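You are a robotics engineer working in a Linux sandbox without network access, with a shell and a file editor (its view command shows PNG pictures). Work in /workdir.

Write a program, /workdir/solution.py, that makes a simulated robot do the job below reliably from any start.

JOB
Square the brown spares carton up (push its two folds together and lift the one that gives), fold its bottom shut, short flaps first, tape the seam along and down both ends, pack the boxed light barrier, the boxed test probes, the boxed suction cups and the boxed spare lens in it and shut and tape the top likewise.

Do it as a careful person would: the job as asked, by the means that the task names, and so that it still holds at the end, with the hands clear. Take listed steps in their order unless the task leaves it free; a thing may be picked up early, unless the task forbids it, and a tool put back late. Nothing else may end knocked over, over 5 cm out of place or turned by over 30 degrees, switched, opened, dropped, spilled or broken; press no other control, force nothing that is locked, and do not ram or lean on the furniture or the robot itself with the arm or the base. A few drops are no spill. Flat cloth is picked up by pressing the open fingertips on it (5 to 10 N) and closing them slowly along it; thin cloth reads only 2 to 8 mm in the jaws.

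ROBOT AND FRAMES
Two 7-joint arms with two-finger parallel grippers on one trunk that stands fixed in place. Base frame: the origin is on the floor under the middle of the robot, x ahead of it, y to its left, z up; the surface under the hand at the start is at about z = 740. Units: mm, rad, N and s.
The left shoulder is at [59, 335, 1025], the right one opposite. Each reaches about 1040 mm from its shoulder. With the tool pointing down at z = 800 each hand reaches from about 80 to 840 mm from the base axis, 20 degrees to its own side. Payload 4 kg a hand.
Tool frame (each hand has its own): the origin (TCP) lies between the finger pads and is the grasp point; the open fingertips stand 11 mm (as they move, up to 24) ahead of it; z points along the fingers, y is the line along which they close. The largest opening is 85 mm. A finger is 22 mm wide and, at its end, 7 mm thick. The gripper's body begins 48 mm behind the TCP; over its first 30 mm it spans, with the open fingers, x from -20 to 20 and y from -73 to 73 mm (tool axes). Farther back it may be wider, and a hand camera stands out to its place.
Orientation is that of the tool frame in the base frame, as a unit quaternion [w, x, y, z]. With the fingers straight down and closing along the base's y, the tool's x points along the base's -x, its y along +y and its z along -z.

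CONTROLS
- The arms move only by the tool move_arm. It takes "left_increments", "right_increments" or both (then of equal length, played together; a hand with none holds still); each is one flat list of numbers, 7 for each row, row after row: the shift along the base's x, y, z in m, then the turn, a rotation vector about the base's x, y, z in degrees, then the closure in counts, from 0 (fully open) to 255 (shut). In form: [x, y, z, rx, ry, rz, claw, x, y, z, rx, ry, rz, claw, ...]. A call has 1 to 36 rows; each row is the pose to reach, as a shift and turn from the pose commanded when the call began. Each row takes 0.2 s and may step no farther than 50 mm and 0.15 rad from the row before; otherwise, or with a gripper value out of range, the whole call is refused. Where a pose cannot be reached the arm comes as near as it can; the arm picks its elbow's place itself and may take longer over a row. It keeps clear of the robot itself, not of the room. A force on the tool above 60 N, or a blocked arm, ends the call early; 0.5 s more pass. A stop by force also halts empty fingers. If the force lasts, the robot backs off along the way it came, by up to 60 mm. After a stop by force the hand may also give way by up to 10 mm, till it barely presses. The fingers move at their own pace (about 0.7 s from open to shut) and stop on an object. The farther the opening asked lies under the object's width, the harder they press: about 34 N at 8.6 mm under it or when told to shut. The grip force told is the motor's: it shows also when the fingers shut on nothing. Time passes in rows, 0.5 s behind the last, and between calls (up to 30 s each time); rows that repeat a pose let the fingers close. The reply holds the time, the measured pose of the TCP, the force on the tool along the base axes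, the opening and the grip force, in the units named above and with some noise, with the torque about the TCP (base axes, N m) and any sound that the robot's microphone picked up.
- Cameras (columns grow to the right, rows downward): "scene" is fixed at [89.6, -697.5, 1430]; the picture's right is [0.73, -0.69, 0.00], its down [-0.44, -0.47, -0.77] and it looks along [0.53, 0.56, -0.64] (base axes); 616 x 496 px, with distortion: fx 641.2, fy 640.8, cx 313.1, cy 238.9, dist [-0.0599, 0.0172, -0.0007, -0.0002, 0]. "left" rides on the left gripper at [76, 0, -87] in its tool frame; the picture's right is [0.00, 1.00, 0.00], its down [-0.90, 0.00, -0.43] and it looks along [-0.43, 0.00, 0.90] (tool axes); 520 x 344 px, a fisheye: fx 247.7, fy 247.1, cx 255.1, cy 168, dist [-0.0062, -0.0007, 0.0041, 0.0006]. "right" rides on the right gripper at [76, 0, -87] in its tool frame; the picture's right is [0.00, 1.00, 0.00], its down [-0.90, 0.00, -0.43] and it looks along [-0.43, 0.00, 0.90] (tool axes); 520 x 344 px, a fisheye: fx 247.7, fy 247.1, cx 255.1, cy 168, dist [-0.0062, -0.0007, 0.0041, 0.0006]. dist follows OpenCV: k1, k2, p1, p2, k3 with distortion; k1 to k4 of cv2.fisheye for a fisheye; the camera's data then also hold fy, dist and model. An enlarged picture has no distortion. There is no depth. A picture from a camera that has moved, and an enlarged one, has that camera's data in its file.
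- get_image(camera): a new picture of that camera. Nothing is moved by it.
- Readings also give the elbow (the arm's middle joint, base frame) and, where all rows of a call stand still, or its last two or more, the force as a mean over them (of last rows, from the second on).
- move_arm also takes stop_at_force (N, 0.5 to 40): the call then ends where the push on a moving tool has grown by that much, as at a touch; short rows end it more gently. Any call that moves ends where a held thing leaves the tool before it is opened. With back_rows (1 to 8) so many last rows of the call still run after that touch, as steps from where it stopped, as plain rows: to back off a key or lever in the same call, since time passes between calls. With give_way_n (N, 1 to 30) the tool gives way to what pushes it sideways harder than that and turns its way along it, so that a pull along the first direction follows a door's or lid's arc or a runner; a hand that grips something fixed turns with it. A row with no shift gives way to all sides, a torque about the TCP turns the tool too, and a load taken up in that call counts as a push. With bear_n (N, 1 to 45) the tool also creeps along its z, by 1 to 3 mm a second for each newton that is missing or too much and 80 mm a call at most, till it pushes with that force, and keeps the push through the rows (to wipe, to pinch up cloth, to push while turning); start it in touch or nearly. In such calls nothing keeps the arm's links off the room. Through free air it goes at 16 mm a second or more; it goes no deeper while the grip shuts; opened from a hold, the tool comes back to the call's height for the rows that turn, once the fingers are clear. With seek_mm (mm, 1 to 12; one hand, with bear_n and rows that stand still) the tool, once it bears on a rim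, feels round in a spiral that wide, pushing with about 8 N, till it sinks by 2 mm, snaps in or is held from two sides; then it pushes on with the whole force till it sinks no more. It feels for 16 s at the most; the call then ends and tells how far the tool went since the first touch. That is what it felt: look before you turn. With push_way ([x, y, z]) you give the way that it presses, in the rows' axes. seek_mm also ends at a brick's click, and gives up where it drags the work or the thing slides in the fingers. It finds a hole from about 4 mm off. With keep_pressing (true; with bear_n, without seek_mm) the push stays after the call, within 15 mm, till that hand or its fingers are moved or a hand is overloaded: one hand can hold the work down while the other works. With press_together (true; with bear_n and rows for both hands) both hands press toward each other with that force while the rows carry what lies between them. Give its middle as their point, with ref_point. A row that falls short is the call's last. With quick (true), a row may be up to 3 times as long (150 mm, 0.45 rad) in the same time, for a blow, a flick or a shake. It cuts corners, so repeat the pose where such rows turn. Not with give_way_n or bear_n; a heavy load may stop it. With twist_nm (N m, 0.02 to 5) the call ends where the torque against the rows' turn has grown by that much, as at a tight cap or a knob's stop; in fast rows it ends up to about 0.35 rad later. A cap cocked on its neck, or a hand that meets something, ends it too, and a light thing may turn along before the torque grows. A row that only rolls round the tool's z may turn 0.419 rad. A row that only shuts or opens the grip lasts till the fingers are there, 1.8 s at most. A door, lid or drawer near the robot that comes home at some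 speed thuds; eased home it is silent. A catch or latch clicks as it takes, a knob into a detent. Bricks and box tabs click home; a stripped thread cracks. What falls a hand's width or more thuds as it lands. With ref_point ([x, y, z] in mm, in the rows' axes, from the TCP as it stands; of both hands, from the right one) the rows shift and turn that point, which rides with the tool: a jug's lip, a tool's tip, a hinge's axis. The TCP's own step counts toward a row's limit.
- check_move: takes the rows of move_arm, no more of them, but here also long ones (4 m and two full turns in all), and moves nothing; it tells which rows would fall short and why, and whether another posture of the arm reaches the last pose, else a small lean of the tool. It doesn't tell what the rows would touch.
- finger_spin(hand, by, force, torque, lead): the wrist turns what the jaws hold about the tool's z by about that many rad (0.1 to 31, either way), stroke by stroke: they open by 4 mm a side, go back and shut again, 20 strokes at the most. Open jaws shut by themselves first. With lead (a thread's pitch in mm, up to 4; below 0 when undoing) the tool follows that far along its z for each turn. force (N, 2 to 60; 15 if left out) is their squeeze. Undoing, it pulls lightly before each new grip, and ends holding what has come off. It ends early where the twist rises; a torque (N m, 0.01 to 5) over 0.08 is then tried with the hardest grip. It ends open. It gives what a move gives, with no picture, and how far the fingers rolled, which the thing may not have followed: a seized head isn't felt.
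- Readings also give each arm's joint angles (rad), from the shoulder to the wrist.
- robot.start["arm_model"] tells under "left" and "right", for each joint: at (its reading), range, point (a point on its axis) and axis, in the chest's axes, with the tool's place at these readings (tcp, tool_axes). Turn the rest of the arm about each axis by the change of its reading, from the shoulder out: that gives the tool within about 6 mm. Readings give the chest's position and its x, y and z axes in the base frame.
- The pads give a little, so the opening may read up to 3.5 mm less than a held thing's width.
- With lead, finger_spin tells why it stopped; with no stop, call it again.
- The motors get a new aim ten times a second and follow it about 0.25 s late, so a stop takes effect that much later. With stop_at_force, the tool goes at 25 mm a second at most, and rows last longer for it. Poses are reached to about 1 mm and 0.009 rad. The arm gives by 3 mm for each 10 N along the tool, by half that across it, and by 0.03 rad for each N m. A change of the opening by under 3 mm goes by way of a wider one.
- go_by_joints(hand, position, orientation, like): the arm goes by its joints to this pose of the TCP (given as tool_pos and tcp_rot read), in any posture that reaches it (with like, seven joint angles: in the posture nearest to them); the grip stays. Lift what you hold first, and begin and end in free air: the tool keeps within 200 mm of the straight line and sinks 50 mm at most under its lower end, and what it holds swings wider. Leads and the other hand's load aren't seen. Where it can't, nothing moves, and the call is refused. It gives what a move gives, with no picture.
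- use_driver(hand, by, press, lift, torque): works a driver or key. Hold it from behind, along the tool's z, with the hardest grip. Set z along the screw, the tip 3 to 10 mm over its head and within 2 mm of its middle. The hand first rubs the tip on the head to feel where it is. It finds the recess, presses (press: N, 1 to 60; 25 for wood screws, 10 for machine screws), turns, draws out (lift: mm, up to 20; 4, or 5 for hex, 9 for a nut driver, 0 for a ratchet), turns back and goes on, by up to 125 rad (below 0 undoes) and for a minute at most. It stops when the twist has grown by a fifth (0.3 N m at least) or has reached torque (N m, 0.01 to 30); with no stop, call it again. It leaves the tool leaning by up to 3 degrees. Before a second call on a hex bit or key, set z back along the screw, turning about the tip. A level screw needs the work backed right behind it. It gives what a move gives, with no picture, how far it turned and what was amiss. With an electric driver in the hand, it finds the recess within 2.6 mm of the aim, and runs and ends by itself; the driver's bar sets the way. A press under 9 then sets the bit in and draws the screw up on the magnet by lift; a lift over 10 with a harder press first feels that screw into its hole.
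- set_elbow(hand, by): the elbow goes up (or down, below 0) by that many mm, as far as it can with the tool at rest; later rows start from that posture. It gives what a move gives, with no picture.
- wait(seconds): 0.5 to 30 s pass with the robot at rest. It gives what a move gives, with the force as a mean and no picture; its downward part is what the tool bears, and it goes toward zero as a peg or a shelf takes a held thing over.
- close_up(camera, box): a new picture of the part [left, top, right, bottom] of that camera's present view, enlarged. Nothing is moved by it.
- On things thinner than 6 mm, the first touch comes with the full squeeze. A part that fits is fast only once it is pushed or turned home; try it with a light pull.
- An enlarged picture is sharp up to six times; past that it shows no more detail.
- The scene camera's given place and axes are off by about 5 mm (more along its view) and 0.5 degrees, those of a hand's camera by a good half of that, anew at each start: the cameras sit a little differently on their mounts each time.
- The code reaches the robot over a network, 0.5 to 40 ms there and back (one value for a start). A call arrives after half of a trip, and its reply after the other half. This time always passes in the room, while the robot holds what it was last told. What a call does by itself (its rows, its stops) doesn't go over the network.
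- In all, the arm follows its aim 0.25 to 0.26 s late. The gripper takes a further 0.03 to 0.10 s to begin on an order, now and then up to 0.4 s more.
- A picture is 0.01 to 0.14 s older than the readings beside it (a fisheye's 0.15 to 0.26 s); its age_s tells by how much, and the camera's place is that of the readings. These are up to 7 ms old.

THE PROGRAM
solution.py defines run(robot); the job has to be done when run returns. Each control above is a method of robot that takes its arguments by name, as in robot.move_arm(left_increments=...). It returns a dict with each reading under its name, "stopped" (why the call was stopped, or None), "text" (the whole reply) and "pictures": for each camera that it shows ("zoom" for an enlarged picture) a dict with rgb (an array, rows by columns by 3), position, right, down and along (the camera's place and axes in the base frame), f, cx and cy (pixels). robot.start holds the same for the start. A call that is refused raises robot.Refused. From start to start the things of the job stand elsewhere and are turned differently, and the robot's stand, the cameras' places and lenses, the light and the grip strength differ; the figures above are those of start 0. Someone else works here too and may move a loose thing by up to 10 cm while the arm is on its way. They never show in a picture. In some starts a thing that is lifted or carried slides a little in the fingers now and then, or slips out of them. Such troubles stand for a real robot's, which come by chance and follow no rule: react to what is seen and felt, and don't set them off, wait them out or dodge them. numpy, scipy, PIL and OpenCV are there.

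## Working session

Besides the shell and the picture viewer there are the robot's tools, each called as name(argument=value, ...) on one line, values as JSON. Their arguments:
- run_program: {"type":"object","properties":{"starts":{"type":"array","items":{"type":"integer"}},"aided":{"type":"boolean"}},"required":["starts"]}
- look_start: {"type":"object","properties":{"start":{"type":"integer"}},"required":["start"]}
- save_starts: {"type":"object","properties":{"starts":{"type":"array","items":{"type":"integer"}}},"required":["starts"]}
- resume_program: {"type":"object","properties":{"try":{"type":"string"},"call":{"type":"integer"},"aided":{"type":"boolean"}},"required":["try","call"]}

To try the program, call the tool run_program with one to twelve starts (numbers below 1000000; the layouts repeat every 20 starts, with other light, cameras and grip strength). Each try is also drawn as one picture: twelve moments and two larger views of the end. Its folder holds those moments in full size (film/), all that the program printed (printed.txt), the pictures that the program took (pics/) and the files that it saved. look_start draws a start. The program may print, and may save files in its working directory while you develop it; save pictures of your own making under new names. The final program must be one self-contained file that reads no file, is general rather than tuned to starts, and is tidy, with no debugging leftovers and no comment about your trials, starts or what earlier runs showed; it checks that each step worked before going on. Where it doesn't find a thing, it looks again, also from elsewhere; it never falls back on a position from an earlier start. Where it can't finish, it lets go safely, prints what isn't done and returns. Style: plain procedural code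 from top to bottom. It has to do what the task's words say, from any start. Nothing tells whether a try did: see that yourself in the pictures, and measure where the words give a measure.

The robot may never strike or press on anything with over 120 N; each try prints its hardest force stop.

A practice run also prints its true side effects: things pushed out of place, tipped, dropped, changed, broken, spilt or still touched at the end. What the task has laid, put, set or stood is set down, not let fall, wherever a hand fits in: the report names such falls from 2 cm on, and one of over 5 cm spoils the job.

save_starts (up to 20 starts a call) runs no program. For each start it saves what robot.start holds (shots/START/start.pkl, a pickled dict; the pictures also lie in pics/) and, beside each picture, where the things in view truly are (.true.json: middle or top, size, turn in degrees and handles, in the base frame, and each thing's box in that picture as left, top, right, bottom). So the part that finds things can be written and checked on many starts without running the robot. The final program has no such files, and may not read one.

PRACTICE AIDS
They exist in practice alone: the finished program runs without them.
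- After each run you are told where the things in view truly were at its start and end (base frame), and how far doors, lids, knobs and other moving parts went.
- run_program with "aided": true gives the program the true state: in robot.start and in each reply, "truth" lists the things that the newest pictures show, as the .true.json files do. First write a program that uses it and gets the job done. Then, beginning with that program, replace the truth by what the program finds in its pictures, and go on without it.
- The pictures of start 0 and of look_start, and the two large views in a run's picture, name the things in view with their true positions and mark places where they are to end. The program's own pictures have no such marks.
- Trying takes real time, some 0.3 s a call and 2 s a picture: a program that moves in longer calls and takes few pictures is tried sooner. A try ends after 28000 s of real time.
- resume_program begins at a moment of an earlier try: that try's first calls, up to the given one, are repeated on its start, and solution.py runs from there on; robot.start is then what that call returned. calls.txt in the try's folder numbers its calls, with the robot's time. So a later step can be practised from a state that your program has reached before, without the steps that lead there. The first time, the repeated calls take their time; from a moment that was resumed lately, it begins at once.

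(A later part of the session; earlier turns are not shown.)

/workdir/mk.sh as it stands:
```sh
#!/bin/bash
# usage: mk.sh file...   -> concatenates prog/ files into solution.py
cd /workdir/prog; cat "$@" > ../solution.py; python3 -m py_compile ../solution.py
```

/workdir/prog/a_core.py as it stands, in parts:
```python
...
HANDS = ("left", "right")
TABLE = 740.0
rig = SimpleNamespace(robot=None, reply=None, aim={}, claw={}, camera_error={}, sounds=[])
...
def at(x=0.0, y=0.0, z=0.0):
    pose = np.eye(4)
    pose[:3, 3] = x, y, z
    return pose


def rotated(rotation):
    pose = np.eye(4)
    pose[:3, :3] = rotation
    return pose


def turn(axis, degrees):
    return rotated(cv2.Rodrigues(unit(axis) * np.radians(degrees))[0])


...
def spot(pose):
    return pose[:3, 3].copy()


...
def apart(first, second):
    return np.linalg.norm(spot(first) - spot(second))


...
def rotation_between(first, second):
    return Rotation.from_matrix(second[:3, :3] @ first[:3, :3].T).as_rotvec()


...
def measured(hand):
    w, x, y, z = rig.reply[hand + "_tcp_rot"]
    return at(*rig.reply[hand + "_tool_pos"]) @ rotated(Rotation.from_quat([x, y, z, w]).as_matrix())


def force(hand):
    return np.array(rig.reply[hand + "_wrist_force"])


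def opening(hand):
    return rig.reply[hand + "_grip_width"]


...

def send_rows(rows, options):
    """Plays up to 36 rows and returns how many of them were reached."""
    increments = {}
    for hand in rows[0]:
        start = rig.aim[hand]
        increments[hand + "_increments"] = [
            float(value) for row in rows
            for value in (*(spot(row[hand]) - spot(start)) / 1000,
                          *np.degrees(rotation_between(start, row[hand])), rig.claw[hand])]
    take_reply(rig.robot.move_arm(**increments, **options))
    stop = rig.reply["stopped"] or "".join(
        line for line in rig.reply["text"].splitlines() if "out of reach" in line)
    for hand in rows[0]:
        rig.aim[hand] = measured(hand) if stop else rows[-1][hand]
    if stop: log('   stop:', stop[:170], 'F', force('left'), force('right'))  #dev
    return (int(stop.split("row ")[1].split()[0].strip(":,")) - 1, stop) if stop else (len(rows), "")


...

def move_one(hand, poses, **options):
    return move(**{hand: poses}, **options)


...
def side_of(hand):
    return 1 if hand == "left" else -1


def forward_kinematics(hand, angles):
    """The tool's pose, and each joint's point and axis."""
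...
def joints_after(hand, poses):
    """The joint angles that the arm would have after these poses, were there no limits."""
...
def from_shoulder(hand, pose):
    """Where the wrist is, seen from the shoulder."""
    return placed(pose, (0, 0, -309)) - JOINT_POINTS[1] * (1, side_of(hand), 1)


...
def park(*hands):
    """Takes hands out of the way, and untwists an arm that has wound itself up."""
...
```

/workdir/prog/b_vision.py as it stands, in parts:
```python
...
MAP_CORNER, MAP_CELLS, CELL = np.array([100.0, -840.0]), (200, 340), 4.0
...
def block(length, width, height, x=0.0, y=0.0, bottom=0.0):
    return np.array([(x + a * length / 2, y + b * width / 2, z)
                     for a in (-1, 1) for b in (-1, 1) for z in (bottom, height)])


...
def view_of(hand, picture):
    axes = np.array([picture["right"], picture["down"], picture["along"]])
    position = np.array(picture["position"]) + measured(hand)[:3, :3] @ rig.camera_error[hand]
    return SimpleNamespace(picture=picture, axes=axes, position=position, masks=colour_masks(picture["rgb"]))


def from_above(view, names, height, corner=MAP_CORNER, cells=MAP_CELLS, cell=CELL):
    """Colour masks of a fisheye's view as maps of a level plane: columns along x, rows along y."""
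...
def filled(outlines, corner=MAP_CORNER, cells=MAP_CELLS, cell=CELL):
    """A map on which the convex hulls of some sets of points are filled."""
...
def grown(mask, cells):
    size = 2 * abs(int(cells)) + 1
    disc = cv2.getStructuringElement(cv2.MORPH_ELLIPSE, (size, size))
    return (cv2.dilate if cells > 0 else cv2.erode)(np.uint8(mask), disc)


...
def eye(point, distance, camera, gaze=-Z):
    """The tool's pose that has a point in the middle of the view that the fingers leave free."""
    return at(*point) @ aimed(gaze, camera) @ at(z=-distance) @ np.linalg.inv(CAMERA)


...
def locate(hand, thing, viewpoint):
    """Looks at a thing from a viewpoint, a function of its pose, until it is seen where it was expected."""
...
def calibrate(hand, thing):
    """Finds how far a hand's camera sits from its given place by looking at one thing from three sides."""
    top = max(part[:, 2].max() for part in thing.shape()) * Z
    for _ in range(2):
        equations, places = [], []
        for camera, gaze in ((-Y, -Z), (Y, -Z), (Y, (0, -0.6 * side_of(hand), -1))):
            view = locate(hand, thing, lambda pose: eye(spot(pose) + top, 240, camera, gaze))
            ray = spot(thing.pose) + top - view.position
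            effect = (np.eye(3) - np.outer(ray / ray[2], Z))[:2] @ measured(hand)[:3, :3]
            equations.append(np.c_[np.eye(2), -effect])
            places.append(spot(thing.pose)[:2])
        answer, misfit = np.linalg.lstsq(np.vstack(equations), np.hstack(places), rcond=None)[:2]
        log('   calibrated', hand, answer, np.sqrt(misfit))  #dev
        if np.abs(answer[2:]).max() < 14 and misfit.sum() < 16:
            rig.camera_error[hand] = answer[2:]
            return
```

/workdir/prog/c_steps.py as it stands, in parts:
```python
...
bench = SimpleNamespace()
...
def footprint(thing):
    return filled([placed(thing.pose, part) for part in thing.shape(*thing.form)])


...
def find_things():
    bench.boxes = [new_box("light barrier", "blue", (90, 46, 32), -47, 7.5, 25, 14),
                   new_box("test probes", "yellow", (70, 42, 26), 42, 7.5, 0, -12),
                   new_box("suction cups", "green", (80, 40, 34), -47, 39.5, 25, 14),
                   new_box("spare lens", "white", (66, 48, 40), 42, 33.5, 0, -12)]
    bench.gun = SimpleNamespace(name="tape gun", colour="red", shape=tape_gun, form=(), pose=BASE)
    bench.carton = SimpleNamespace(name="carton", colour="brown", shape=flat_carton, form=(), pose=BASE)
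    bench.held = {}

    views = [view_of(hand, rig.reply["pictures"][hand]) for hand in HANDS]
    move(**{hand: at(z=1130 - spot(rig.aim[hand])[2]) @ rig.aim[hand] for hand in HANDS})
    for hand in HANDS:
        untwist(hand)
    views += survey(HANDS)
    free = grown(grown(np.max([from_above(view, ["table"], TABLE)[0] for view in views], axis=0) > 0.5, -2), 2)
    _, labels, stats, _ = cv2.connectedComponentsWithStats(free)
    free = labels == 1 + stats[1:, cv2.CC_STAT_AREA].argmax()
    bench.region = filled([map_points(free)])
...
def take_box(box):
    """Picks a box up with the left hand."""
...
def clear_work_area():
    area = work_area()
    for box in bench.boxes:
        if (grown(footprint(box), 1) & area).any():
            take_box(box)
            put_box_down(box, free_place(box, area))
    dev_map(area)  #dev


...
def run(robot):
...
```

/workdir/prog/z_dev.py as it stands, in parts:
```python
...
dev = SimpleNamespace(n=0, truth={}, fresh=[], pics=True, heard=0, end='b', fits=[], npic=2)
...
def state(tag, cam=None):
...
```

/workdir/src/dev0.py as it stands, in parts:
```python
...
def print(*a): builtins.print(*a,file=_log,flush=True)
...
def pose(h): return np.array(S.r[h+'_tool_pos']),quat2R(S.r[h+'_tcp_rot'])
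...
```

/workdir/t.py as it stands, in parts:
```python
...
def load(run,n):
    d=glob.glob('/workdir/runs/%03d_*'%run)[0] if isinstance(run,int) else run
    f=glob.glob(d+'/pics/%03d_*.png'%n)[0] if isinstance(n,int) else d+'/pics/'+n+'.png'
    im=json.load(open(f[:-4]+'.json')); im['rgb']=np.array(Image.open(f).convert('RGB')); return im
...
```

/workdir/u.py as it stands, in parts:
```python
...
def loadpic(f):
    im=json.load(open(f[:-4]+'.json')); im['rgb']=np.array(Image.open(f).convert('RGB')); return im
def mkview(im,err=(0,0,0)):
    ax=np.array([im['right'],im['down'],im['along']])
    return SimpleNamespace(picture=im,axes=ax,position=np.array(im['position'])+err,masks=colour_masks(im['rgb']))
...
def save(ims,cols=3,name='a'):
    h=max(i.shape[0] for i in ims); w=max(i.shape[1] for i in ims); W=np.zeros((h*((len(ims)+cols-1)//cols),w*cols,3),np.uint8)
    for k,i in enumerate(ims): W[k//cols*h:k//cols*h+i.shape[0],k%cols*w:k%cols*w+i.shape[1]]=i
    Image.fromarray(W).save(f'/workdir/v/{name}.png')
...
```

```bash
            break
    else:
        raise Failure("the carton does not open")
    carton.pose, carton.shape, carton.form = carton.pose @ at(0, 54, 0), lying_carton, (77,)
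    set_opening("left", 85)
    locate("left", carton, lambda pose: pose @ eye((0, 0, 70), 390, Y, (0, -sin(30), -cos(30))))
    if not 55 < carton.form[0] < 110:
        raise Failure("the carton does not stay open")
    lying = carton.pose @ at(z=3 + 70 * sin(carton.form[0]))
    tipped, standing = [place @ at(z=UPSIDE_DOWN) for place in (bench.tipping, bench.taping)]
    reach_for_ends(lying)
    carry(lying, tipped, (0, 0, 12), tip=90)
    carry(tipped, standing, (0, 0, 10), skew=6)
    leave_ends(standing)
    carton.pose = bench.taping


# ---------------------------------------------------------------- turning the carton over

def on_end_walls(poses, tilt, gap, skew=0.0):
    """Both hands' paths with the fingertips a gap away from the short walls.

    tilt turns the hands about the seam's direction; skew turns each with its wall about the vertical.
    """
    return [[pose @ turn(Y, tilt) @ at(0, side * (103 + gap), 0) @ turn(Z, skew)
             @ aimed((0, -side, -1), side * Y) @ at(11, 0, -20) for pose in poses] for side in (1, -1)]


def reach_for_ends(carton):
    for hand in HANDS:
        set_opening(hand, 44)
    fly(*[path[0] for path in on_end_walls([at(z=1030 - spot(carton)[2]) @ carton], 0, 50)])
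    for hand in HANDS:
        raise_elbow(hand)
    move(*on_end_walls([at(z=35) @ carton], 0, 35))


def leave_ends(carton):
    move(*on_end_walls([at(z=50) @ carton, at(z=1050 - spot(carton)[2]) @ carton], 0, 45))


def carry(carton, goal, grasp, tip=0, skew=0.0):
    """Takes the carton between the hands and sets it down elsewhere, tipped away from the robot.

    carton and goal are upright frames in its middle before and after; grasp is the point
    between the hands, in the first of them.
    """
    def hands(poses, gap, skew=0.0):
        return on_end_walls([pose @ at(*grasp) for pose in poses], -tip / 2, gap, skew)

    def check_squeeze():
        if (force("left") - force("right")) @ carton[:3, 1] / 2 < 5:
            raise Failure("the carton is not between the hands")

    for hand in HANDS:
        set_opening(hand, 44)
    move(*[near + shut for near, shut in zip(hands([carton], 22), hands([carton], -10))], step=[45, 5])
    state('squeezed')  #dev
    check_squeeze()
    height = 900 if tip else spot(carton)[2] + 10
    lifted, over = [at(z=height - spot(pose)[2]) @ pose for pose in (carton, goal)]
    path = [lifted] + [blend(lifted, over, share) @ turn(Y, tip * share) for share in sweep(0, 1, 1 / 12 if tip else 0.2)[1:]]
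    steps = [20] + [45] * (len(path) - 1) + [20, 5]
    path += [at(z=lift) @ goal @ turn(Y, tip) for lift in (8, -2)]
    move(*hands(path, -10, skew), step=steps)
    state('down')  #dev
    check_squeeze()
    for hand in HANDS:
        set_opening(hand, 48)
    move(*hands(path[-1:], 22, skew), step=6)


def look_down_on_carton(height):
    """Finds the standing carton, whose top is at a height over the table, with the right hand's camera."""
    carton = bench.carton
    carton.shape, carton.form = standing_carton(height), (90,)
    set_opening("right", 85)
    return locate("right", carton, lambda pose: pose @ eye(height * Z, 235, X))


def turn_over():
    carton = bench.carton
    look_down_on_carton(UPSIDE_DOWN + LID)
    upside_down, on_side, upright = [bench.tipping @ at(z=middle) for middle in (UPSIDE_DOWN, ON_SIDE, UPRIGHT)]
    reach_for_ends(carton.pose @ at(z=UPSIDE_DOWN))
    carry(carton.pose @ at(z=UPSIDE_DOWN), upside_down, (0, 0, 0))
    carry(upside_down, on_side, (-20, 0, 0), tip=90)
    carry(on_side, upright, (-26, 0, 15), tip=90)
    carry(upright, bench.taping @ at(z=UPRIGHT), (0, 0, 26))
    leave_ends(bench.taping @ at(z=UPRIGHT))
    carton.pose = bench.taping


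# ---------------------------------------------------------------- packing

def look_into_carton():
    carton = bench.carton
    carton.shape, carton.form = standing_carton(UPRIGHT + 121), (90,)
    set_opening("left", 85)
    return locate("left", carton, lambda pose: pose @ eye((UPRIGHT + 121) * Z, 280, -Y, (0, -0.05, -1)))


def place_in_carton(box):
    return bench.carton.pose @ at(0, box.along, box.floor) @ turn(Z, 90)


def lower_into_carton(box):
    """Sets the held box down on its place in the carton; if it meets something on the way, it is lifted out again."""
    goal = place_in_carton(box) @ box_grasp(box)
    inward = at(*bench.carton.pose[:3, 1] * (16 if box.lean else 0))
    entry = at(z=UPRIGHT + 140 - box.floor) @ inward @ goal
    fly(entry)
    state('entry')  #dev
    if not holds_box(box):
        return False
    move([at(z=30) @ inward @ goal, at(z=14) @ goal, at(z=-8) @ goal], step=5, touch=4)
    short = spot(rig.aim["left"])[2] - spot(goal)[2]
    log('   short', round(short, 1))  #dev
    state('set', 'left')  #dev
    if short < 12:
        release_box(box)
    move([at(z=25) @ rig.aim["left"], at(z=20) @ entry], step=[8, 20])
    return short < 12


def pack():
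    park("right")
    look_into_carton()
    for box in bench.boxes:
        take_box(box)
        if not lower_into_carton(box):
            raise Failure(f"the {box.name} does not go in")
        view = look_into_carton()
        log('   share', share_of(view, box.colour, block(*box.size), place_in_carton(box)))  #dev
        state('packed')  #dev


# ---------------------------------------------------------------- folding the flaps

LID = 53.5


def short_flap(side, angle):
    """A frame on a short flap's hinge: z along the flap, y toward the robot's left while it stands."""
    return at(0, side * 100, 46.5) @ turn(X, side * angle)


def long_flap(side, angle):
    """A frame on the hinge of the far (side 1) or near (side -1) long flap: z along the flap."""
    return at(side * 70, 0, 50.5) @ turn(Y, -side * angle)


def from_left(tilt):
    return aimed((0, -sin(tilt), -cos(tilt)), Y)


def left_on_short(angle, gap=0.0):
    edge = 11 * np.clip((angle + 5) / 20, 0, 1)
    radius = min(53, 40 / max(sin(angle), 0.1))
    return at(*placed(short_flap(1, angle), (-12, 3 + gap, radius))) @ from_left(70) @ at(-edge, 0, -19)


def right_on_short(angle, gap=0.0):
    """The open right hand astride the right short flap, its outer finger on the flap."""
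    return at(*placed(short_flap(-1, angle), (-12, -3 - gap, 53))) @ aimed(-Z, X) @ at(0, -42.5, -11)


def left_pinching(angle, gap=0.0):
    return long_flap(1, angle) @ at(1.5, 92, 54) @ aimed((0, -1, -0.15), -Z) @ at(z=-gap)


def right_on_long(angle, gap=0.0):
    radius = np.interp(angle, [0, 100], [60, 42])
    return (at(*placed(long_flap(-1, angle), (-3 - gap, -25, radius))) @ aimed(-Z, X)
            @ at(-11 * np.clip((90 - angle) / 20, -1, 1), 0, -11))


def left_on_long(angle, gap=0.0):
    """The half-open left hand with its far finger on the far flap; it ends astride the seam."""
    radius = np.interp(angle, [20, 97], [58, 42])
    return at(*placed(long_flap(1, angle), (3 + gap, 75, radius)) - 28 * X) @ from_left(55) @ at(-11, 0, -20)


def fold_short_flaps(carton):
    """Folds both short flaps and leaves the right hand holding them down."""
    set_opening("left", 60)
    set_opening("right", 85)
    left, right = left_on_short(0, 25), right_on_short(0, 20)
    fly(carton @ at(0, 30, 110) @ left, carton @ at(z=70) @ right)
    for hand in HANDS:
        raise_elbow(hand)
    stages = [(angle, min(angle, 49)) for angle in sweep(0, 95, 7)]
    stages += [(95, angle) for angle in sweep(49, 97, 7)[1:]]
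    move([left] + [left_on_short(angle) for angle, _ in stages],
         [right] + [right_on_short(angle) for _, angle in stages], carton, step=[30] + [9] * len(stages))
    state('shorts')  #dev
    expect(l=85, r=85)  #dev
    set_opening("left", 64)
    move([at(0, 10, 25) @ left_on_short(95), at(0, 70, 45) @ left_on_short(95)], frame=carton, step=[10, 30])


def fold_long_flaps(carton):
    """Folds the long flaps over the held short ones, and leaves the left hand holding them down."""
    set_opening("left", 50)
    move([left_pinching(0, 70), left_pinching(0, 30), left_pinching(0)], frame=carton, step=[45, 30, 10])
    grip("left", 0)
    state('pinched')  #dev
    move([left_pinching(angle) for angle in sweep(0, 52, 6)[1:]], frame=carton)
    state('52')  #dev
    expect(b=45)  #dev

    near = right_on_long(0, 20)
    path = [np.linalg.inv(carton) @ at(z=95) @ rig.aim["right"], at(z=40) @ near, near]
    path += [right_on_long(angle) for angle in sweep(0, 100, 6)]
    move(right=path, frame=carton, step=[25, 45, 45] + [8] * (len(path) - 3))
    state('near')  #dev

    move([left_pinching(angle) for angle in (46, 40, 34)], frame=carton)
    grip("left", 28)
    move(left_pinching(32, 60), frame=carton, step=12)
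    set_opening("left", 55)
    path = [at(z=50) @ left_pinching(32, 60), at(z=30) @ left_on_long(20, 20), left_on_long(20, 20)]
    path += [left_on_long(angle) for angle in sweep(20, 97, 6)] + [at(z=-7) @ left_on_long(97)]
    move(path, frame=carton, step=[45] * 3 + [8] * (len(path) - 3))
    state('shut')  #dev
    move(right=[at(z=30) @ right_on_long(100), at(0, -60, 170) @ right_on_long(100)], frame=carton, step=[10, 45])
    state('held')  #dev
    expect(b=80, f=80)  #dev


def shut(middle):
    """Folds the flaps of the upper end, with the carton's middle at a height over the table."""
    carton = bench.carton
    dev.end = 'b' if middle > 100 else 't'  #dev
    look_down_on_carton(middle + 121)
    fold_short_flaps(carton.pose @ at(z=middle))
    carton.shape, carton.form = half_shut_carton(middle), ()
    move(carton.pose @ eye((0, 0, middle + 10), 380, Y, (0, -1, -1)))
    if not refit(snapshot("left"), carton):
        raise Failure("the short flaps are not down")
    fold_long_flaps(carton.pose @ at(z=middle))
    carton.shape, carton.form = standing_carton(middle + LID), (90,)
    move(right=carton.pose @ eye((0, -30, middle + LID), 260, X))
    if not refit(snapshot("right"), carton):
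        raise Failure("the long flaps are not down")


# ---------------------------------------------------------------- taping

# The gun's frame: x from the handle to the roller, y to the blade's side, z up as it lies.
ROLLER = np.array([141.5, -50.5, 29])
GUN_GRASP = at(-55, -17, 31) @ aimed((sin(42), 0, -cos(42)), -X)


def holds_gun():
    return 17 < opening("right") < 27


def take_gun():
    gun = bench.gun
    for _ in range(3):
        set_opening("right", 85)
        locate("right", gun, lambda pose: pose @ eye((-35, 0, 45), 300, -X))
        grasp = gun.pose @ GUN_GRASP
        set_opening("right", 52)
        move(right=at(z=120) @ grasp)
        raise_elbow("right")
        move(right=[at(z=25) @ grasp, grasp], step=[45, 10])
        grip("right", 0)
        if holds_gun():
            bench.held["right"] = gun
            move(right=[at(z=40) @ grasp, at(z=250) @ grasp], step=[10, 45])
            state('gun up', 'right')  #dev
            return
        grip("right", 52)
    raise Failure("the tape gun can't be picked up")


def return_gun():
    grasp = bench.gun.pose @ GUN_GRASP
    move(right=[at(z=250) @ grasp, at(z=25) @ grasp], step=[45, 30])
    move(right=at(z=-8) @ grasp, step=5, touch=5)
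    grip("right", 52)
    del bench.held["right"]
    move(right=[at(z=40) @ rig.aim["right"], at(z=230) @ rig.aim["right"]], step=[15, 45])
    state('gun back')  #dev


def rolling(along, height, lean):
    """The tool's pose with the roller's axle at a place on the seam's plane; a positive lean trails."""
    upright = rotated(np.c_[-Z, -Y, -X])
    return at(0, along, height) @ turn(X, lean) @ upright @ at(*-ROLLER) @ GUN_GRASP


def run_tape(carton):
    """Runs one strip up the right end, along the seam and down the left end, and cuts it."""
    hold = np.linalg.inv(carton) @ rig.aim["left"]
    move(right=[rolling(-190, 90, 45), rolling(-135, 0, 45)], frame=carton)
    move(right=rolling(-105, 0, 45), frame=carton, step=5)
    state('wall')  #dev
    rig.sounds = []
    dev.heard = 0  #dev
    move(right=rolling(-108, 50, 45), frame=carton, step=5)
    state('up')  #dev
    path = []
    for angle in sweep(0, 90, 7):
        radius = np.interp(angle, [0, 30, 90], [7, 12, 12])
        path.append(rolling(-103 - radius * cos(angle), LID + radius * sin(angle), 45 - angle * 2 / 3))
    path += [rolling(-97, LID + 7, -15)]
    move(right=path + [rolling(15, LID + 7, -10)], frame=carton, step=[5] * len(path) + [9])
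    state('middle')  #dev

    steady = at(40, -15, LID) @ turn(Z, -40) @ from_left(55) @ at(-11, 0, -20)
    waiting = at(150, 130, LID + 50) @ turn(Z, -40) @ from_left(55) @ at(-11, 0, -20)
    set_opening("left", 60)
    move([at(z=27) @ hold, at(40, 70, 47) @ hold, waiting], frame=carton, step=[8, 30, 45])
    move(right=rolling(92, LID + 7, -30), frame=carton, step=9)
    state('end'); joints()  #dev
    raise_elbow("right")
    move([at(z=25) @ steady, at(z=-12) @ steady], frame=carton, step=[45, 7])
    state('steady'); joints()  #dev

    path = []
    for angle in sweep(0, 90, 7):
        radius = np.interp(angle, [0, 30, 60, 90], [8, 11, 10, 5])
        path.append(rolling(103 + radius * sin(angle), LID + radius * cos(angle), -35 - angle * 17 / 90))
    move(right=path + [rolling(107, 0, -52)], frame=carton, step=5)
    state('last wall')  #dev
    for lean in (-40, -30, -20, -10, 0):
        blade = 25 * cos(lean) + 11.5 * sin(lean)
        move(right=rolling(103 + max(blade, 12) - 5, 0, lean), frame=carton, step=5, swing=0.06)
        state('cut %d' % lean)  #dev
        if "snap" in rig.sounds:
            break
    move(right=[at(0, 30, 10) @ np.linalg.inv(carton) @ rig.aim["right"], rolling(160, 130, -20)], frame=carton, step=[8, 30])
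    set_opening("left", 66)
    move([at(z=25) @ steady, at(0, 100, 150) @ waiting], frame=carton, step=[8, 45])
    state('free', 'scene')  #dev


def tape(middle):
    take_gun()
    run_tape(bench.carton.pose @ at(z=middle))
    return_gun()
    park("left", "right")
    view = look_down_on_carton(middle + LID)
    log('   tape share', share_of(view, "orange", block(20, 190, middle + LID), bench.carton.pose))  #dev


# ---------------------------------------------------------------- the job

def run(robot):
    connect(robot)
    steps = [("find the things", find_things),
             ("square the carton up", square_up),
             ("fold the bottom shut", lambda: shut(UPSIDE_DOWN)),
             ("tape the bottom", lambda: tape(UPSIDE_DOWN)),
             ("turn the carton over", turn_over),
             ("pack the boxes", pack),
             ("fold the top shut", lambda: shut(UPRIGHT)),
             ("tape the top", lambda: tape(UPRIGHT))]
    for index, (name, step) in enumerate(steps):
        try:
            log('STEP', name)  #dev
            step()
        except (Failure, robot.Refused) as trouble:
            state('FAILED', 'scene'); joints(str(trouble)[:200])  #dev
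            print(f"Stopped: {trouble}. Not done: {', '.join(name for name, _ in steps[index:])}.")
            return
    park(*HANDS)
    print("The carton is packed, shut and taped.")
E
cat > prog/z_dev.py <<'E'


import pickle, glob, builtins, time
from PIL import Image
np.set_printoptions(precision=1, suppress=True, linewidth=220)
_log = open('log.txt', 'w')
dev = SimpleNamespace(n=0, truth={}, fresh=[], pics=True, heard=0, end='b', fits=[], npic=2)
def log(*a): builtins.print(*a, file=_log, flush=True)
class Counted:
    def __init__(s, r): s.r = r; s.Refused = r.Refused; s.start = r.start
    def __getattr__(s, k):
        def f(**kw):
            dev.n += 1
            r = getattr(s.r, k)(**kw)
            if r.get('truth') and k == 'get_image':
                dev.fresh = r['truth']; dev.truth.update({t['name']: t for t in r['truth']})
            return r
        return f
def ab(n): return ''.join(w[0] for w in n[20:].replace(' flap', '').split())
def state(tag, cam=None):
    s = ''
    if cam: rig.robot.get_image(camera=cam)
    if dev.aided and tag in dev.tags:
        if cam != 'scene': rig.robot.get_image(camera='scene')
        c = dev.truth.get('brown spares carton') or {}
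        s = '%s %s %s %s' % ([int(v) for v in c.get('centre', [])], c.get('yaw'), c.get('tilt'), ' '.join(sorted('%s=%.0f' % (ab(t['name']), t['now']) for t in dev.fresh if 'now' in t and 'carton' in t['name'] and abs(t['now']) > 2 and ab(t['name']) not in ('bw', 'rw'))))
    else: dev.fresh = []
    snd = rig.sounds[dev.heard:]; dev.heard = len(rig.sounds)
    log('%-9s t%.0f #%d' % (tag, rig.reply['clock'], dev.n), s, 'F', force('left'), force('right'), 'w %.0f %.0f' % (opening('left'), opening('right')), {k: snd.count(k) for k in set(snd)} or '')
dev.tags = ('95', 'shorts', '52', 'held', 'free', 'FAILED')
def joints(tag=''):
    log('   q', tag, *[np.array(rig.reply[h + '_joint angles']) for h in HANDS])
def expect(**least):
    for t in dev.fresh:
        k = ab(t['name'])
        if 'now' in t and k[1:] == dev.end and t['now'] < least.get(k[0], -99): log('   UNEXPECTED', k, t['now'])
def dev_fit(thing, found, view):
    s = ''; t = dev.truth.get({'tape gun': 'red tape gun', 'carton': 'brown spares carton'}.get(thing.name, thing.name))
    if t and view is not None and not any(f['name'] == t['name'] for f in dev.fresh): t = None
    if t:
        c, yaw, per = np.array(t['centre'][:2]), t['yaw'], 90
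        if thing.name == 'carton':
            th = dev.truth.get('brown spares carton left wall', {'now': 90})['now']; P = found.pose
            yaw = heading(P) + wrapped(yaw - heading(P), 90); M = at(*c, 0) @ turn(Z, yaw)
            if t['tilt'] < 45: cands = [placed(M, (0, s_ * 70 * cos(th), 0))[:2] for s_ in (1, -1)]
            else: cands = [placed(M, (s_ * 71.5, -70 * cos(th), 0))[:2] for s_ in (1, -1)]
            c = min(cands, key=lambda p: np.linalg.norm(p - spot(P)[:2])); s = ' th %.0f' % th
        s = 'err %s %.1f' % (spot(found.pose)[:2] - c, wrapped(heading(found.pose) - yaw, per)) + s
    log('   fit t%.0f %s' % (rig.reply['clock'], thing.name[-9:]), spot(found.pose)[:2].round(), '%.1f' % heading(found.pose), np.array(found.form) if len(found.form) else '', 'q%.2f' % found.quality, s)
    if view is not None:
        dev.fits.append(dict(name=thing.name, given=list(view.picture['position']), position=view.position, parts=thing.shape(*found.form), pose=found.pose, guess=thing.pose, q=found.quality, colour=thing.colour))
        pickle.dump(dev.fits, open('fits.pkl', 'wb'))
def dev_map(area):
    o = np.zeros(area.shape + (3,), np.uint8); o[bench.free > 0] = 0, 110, 120; o[area > 0] += np.uint8([90, 0, 0])
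    for t in (*bench.boxes, bench.gun): o[footprint(t) > 0] = dict(blue=(0, 0, 255), yellow=(255, 255, 0), green=(0, 255, 0), white=(255, 255, 255), red=(255, 0, 0))[t.colour]
    Image.fromarray(o.transpose(1, 0, 2)[::-1, ::-1]).save('map.png')
_run = run
def run(robot):
    dev.aided = bool(robot.start.get('truth')); dev.truth = {t['name']: t for t in robot.start.get('truth') or []}
    _run(Counted(robot))
E
./mk.sh a_core.py b_vision.py c_steps.py z_dev.py; python3 -m pyflakes solution.py 2>/dev/null | head
```

```text
(no output)
```

```bash
cd /workdir && python3 - <<'E'
p='/workdir/prog/c_steps.py'; s=open(p).read()
s=s.replace('''        if (grown(footprint(box), 1) & area).any():
            take_box(box)''','''        if (grown(footprint(box), 1) & area).any():
            park("right")
            take_box(box)''')
s=s.replace('''        state('packed')  #dev
''','''        state('packed')  #dev
    park("left")
''')
open(p,'w').write(s)
p='/workdir/prog/b_vision.py'; s=open(p).read()
s=s.replace("(Y, (0, -0.6 * side_of(hand), -1))","(Y, (0, -0.6, -1))")
open(p,'w').write(s)
E
cat > mock.py <<'E'
# kinematic smoke test: no physics, things are where the truth files say
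import os,sys,json,glob,pickle,numpy as np
os.makedirs('/tmp/mock',exist_ok=True); os.chdir('/tmp/mock')
exec(open('/workdir/solution.py').read())
class Mock:
    class Refused(Exception): pass
    def __init__(s,st):
        s.start=pickle.load(open(f'/workdir/shots/{st}/start.pkl','rb')); s.start['text']=''; s.r=dict(s.start); s.pose={}; s.t=0; s.warn=set()
        rig.reply=s.start
        for h in HANDS: s.pose[h]=measured(h)
    def reply(s,stop=None):
        s.r=dict(s.r,stopped=stop,text='heard: rip, snap',clock=s.t)
        for h,sg in zip(HANDS,(1,-1)):
            x,y,z,w=Rotation.from_matrix(s.pose[h][:3,:3]).as_quat(); s.r[h+'_tcp_rot']=[w,x,y,z]; s.r[h+'_tool_pos']=spot(s.pose[h]); s.r[h+'_wrist_force']=[0,10*sg,9]
        return s.r
    def move_arm(s,stop_at_force=None,**k):
        import inspect
        for h in HANDS:
            if h+'_increments' not in k: continue
            rows=np.reshape(k[h+'_increments'],(-1,7)); assert len(rows)<=36; last=s.pose[h]; P=[]
            for r in rows:
                p=at(*(spot(s.pose[h])+r[:3]*1000))@rotated(Rotation.from_rotvec(np.radians(r[3:6])).as_matrix()@s.pose[h][:3,:3]); P.append(p)
                rv=rotation_between(last,p); assert apart(last,p)<=50.01 and (np.linalg.norm(rv)<=.1501 or abs(rv@p[:3,2])>.999*np.linalg.norm(rv) and np.linalg.norm(rv)<.419),(apart(last,p),rv)
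                d=np.linalg.norm(from_shoulder(h,p)); last=p
                if not 255<d<730: s.warn.add((h,'far' if d>500 else 'near',[f.function for f in inspect.stack() if f.function not in('move_arm','f','send_rows','move','travel','fly','move_one')][0]))
            q=joints_after(h,P); s.r[h+'_joint angles']=q; s.pose[h]=last; s.r[h+'_grip_width']=85-rows[-1,6]/3
            if abs(q[6])>3.05: s.warn.add((h,'J7',[f.function for f in inspect.stack() if f.function not in('move_arm','f','send_rows','move','travel','fly','move_one')][0]))
        s.t+=.2*len(rows)+.5
        return s.reply('stopped in row %d: the force changed by as much as was asked'%len(rows) if stop_at_force and rows[-1,2]<0 and 'take_box' not in [f.function for f in inspect.stack()] else None)
    def wait(s,seconds): s.t+=seconds; return s.reply()
    def set_elbow(s,hand,by): s.t+=1; return s.reply()
    def go_by_joints(s,hand,position,orientation,like):
        s.r[hand+'_joint angles']=np.array(like,float); rig.reply=s.r; a=rig.aim[hand]; rig.aim[hand]=forward_kinematics(hand,like)[0]; s.r[hand+'_joint angles']=joints_after(hand,[a]); return s.reply()
    def get_image(s,camera): return s.start
_snap={}
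def snapshot(hand):
    if hand not in _snap: _snap[hand]=view_of(hand,rig.robot.start['pictures'][hand])
    return _snap[hand]
def refit(view,thing): return True
def holds_box(box): return True
def holds_gun(): return True
def share_of(*a): return 1.0
def calibrate(h,t):
    for camera, gaze in ((-Y, -Z), (Y, -Z), (Y, (0, -0.6, -1))): locate(h, t, lambda pose: eye(spot(pose) + 40*Z, 240, camera, gaze))
def seek(views,thing):
    n={'tape gun':'red tape gun','carton':'brown spares carton'}.get(thing.name,thing.name)
    t=T.get(n) or {'tape gun':dict(centre=[439,T.get('brown spares carton',{'centre':[0,-250]})['centre'][1]-350],yaw=10),'carton':dict(centre=[521,-283],yaw=-153)}[thing.name]
    thing.pose=at(*t['centre'][:2],TABLE)@turn(Z,t['yaw']+90*('carton' in n or 'lens' in n))@at(0,-70*('carton' in n),0)
_pp=plan_places
def plan_places():
    bench.free=filled([block(500,1200,0,spot(bench.gun.pose)[0]-15,-150)]); _pp()
for st in map(int,sys.argv[1:]):
    T={}
    for f in glob.glob(f'/workdir/shots/{st}/pics/*.true.json'):
        for t in json.load(open(f))['things']: T[t['name']]=t
    m=Mock(st); dev.n=0; run(m); print(st,'t%.0f #%d'%(m.t,dev.n),sorted(m.warn))
E
./mk.sh a_core.py b_vision.py c_steps.py z_dev.py; time python3 mock.py 0 2 6 9 12 13 17 19 2>&1 | tail -30
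```

```text
Stopped: the boxed light barrier does not go in. Not done: pack the boxes, fold the top shut, tape the top.
0 t370 #197 [('left', 'J7', 'lower_into_carton'), ('right', 'J7', 'grip'), ('right', 'J7', 'park'), ('right', 'J7', 'return_gun'), ('right', 'J7', 'run_tape'), ('right', 'J7', 'take_gun')]
Stopped: the boxed light barrier does not go in. Not done: pack the boxes, fold the top shut, tape the top.
2 t341 #180 [('right', 'J7', 'park')]
Stopped: the boxed light barrier does not go in. Not done: pack the boxes, fold the top shut, tape the top.
6 t358 #187 [('left', 'J7', 'lower_into_carton'), ('right', 'J7', 'locate'), ('right', 'J7', 'park'), ('right', 'J7', 'return_gun'), ('right', 'near', 'return_gun'), ('right', 'near', 'take_gun')]
Stopped: the boxed light barrier does not go in. Not done: pack the boxes, fold the top shut, tape the top.
9 t399 #220 [('right', 'J7', 'grip'), ('right', 'J7', 'locate'), ('right', 'J7', 'park'), ('right', 'J7', 'return_gun')]
Stopped: the boxed light barrier does not go in. Not done: pack the boxes, fold the top shut, tape the top.
12 t376 #203 [('right', 'J7', 'locate'), ('right', 'J7', 'park'), ('right', 'J7', 'return_gun')]
Stopped: the boxed light barrier does not go in. Not done: pack the boxes, fold the top shut, tape the top.
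13 t333 #172 [('left', 'near', 'carry'), ('right', 'J7', 'grip'), ('right', 'J7', 'park'), ('right', 'J7', 'return_gun'), ('right', 'J7', 'run_tape'), ('right', 'J7', 'survey'), ('right', 'near', 'carry'), ('right', 'near', 'grip'), ('right', 'near', 'return_gun'), ('right', 'near', 'take_gun')]
Stopped: the boxed light barrier does not go in. Not done: pack the boxes, fold the top shut, tape the top.
17 t380 #199 [('left', 'J7', 'park'), ('right', 'J7', 'locate'), ('right', 'J7', 'park'), ('right', 'J7', 'return_gun'), ('right', 'near', 'return_gun'), ('right', 'near', 'take_gun')]
Stopped: the boxed light barrier does not go in. Not done: pack the boxes, fold the top shut, tape the top.
19 t362 #189 [('right', 'J7', 'grip'), ('right', 'J7', 'park'), ('right', 'J7', 'return_gun'), ('right', 'J7', 'run_tape'), ('right', 'J7', 'survey'), ('right', 'near', 'grip'), ('right', 'near', 'return_gun'), ('right', 'near', 'take_gun')]
real	0m16.264s
user	0m16.114s
sys	0m0.182s
```

```bash
cd /workdir && cat > /tmp/m1.py <<'E'
exec(open('/workdir/u.py').read())
ims=[]
for s in (13,14,19,3,5,17,9,0):
    V=[mkview(loadpic(f'shots/{s}/pics/000_{h}.png')) for h in HANDS]
    o=np.zeros((340*2,400,3),np.float32); w=np.zeros((680,400),np.float32)
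    for v in V:
        v.masks.update({c:v.picture['rgb'][...,i] for i,c in enumerate('RGB')})
        *c,se=from_above(v,['R','G','B','seen'],TABLE+10,MAP_CORNER,(400,680),2.0)
        ys=MAP_CORNER[1]+2*np.arange(680)[:,None]; k=se*np.exp(-((ys-v.position[1])/130)**2)
        o+=np.stack(c,-1)*k[...,None]; w+=k
    o=np.uint8(o/(w[...,None]+1e-20)).transpose(1,0,2)[::-1,::-1].copy()
    for y in range(-800,500,100): cv2.putText(o,str(y),(679-int((y+840)/2)-12,395),0,.35,(255,255,0)); o[380:386,679-int((y+840)/2)]=255
    for x in range(200,900,100): cv2.putText(o,str(x),(0,399-int((x-100)/2)+3),0,.35,(255,255,0))
    cv2.putText(o,str(s),(30,20),0,.6,(255,0,255),2); ims.append(o)
    T=[t for f in glob.glob(f'shots/{s}/pics/*.true.json') for t in json.load(open(f))['things']]
    print(s,sorted({(t['name'][:9],*map(int,t['centre'][:2])) for t in T if 'roll' in t['name'] or 'gun' in t['name']}))
save(ims[:6],3)
E
python3 /tmp/m1.py
```

```text
13 [('cream tap', 380, 410), ('cream tap', 650, 400)]
14 [('cream tap', 280, 410), ('cream tap', 550, 400)]
19 []
3 [('brown tap', 530, -710), ('red tape ', 389, -516)]
5 [('cream tap', 280, 310), ('cream tap', 550, 300), ('red tape ', 389, -516)]
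17 [('cream tap', 550, 300), ('red tape ', 389, -516)]
9 [('cream tap', 330, 210), ('cream tap', 600, 200), ('red tape ', 439, -616)]
0 [('cream tap', 430, 310), ('cream tap', 700, 300)]
```

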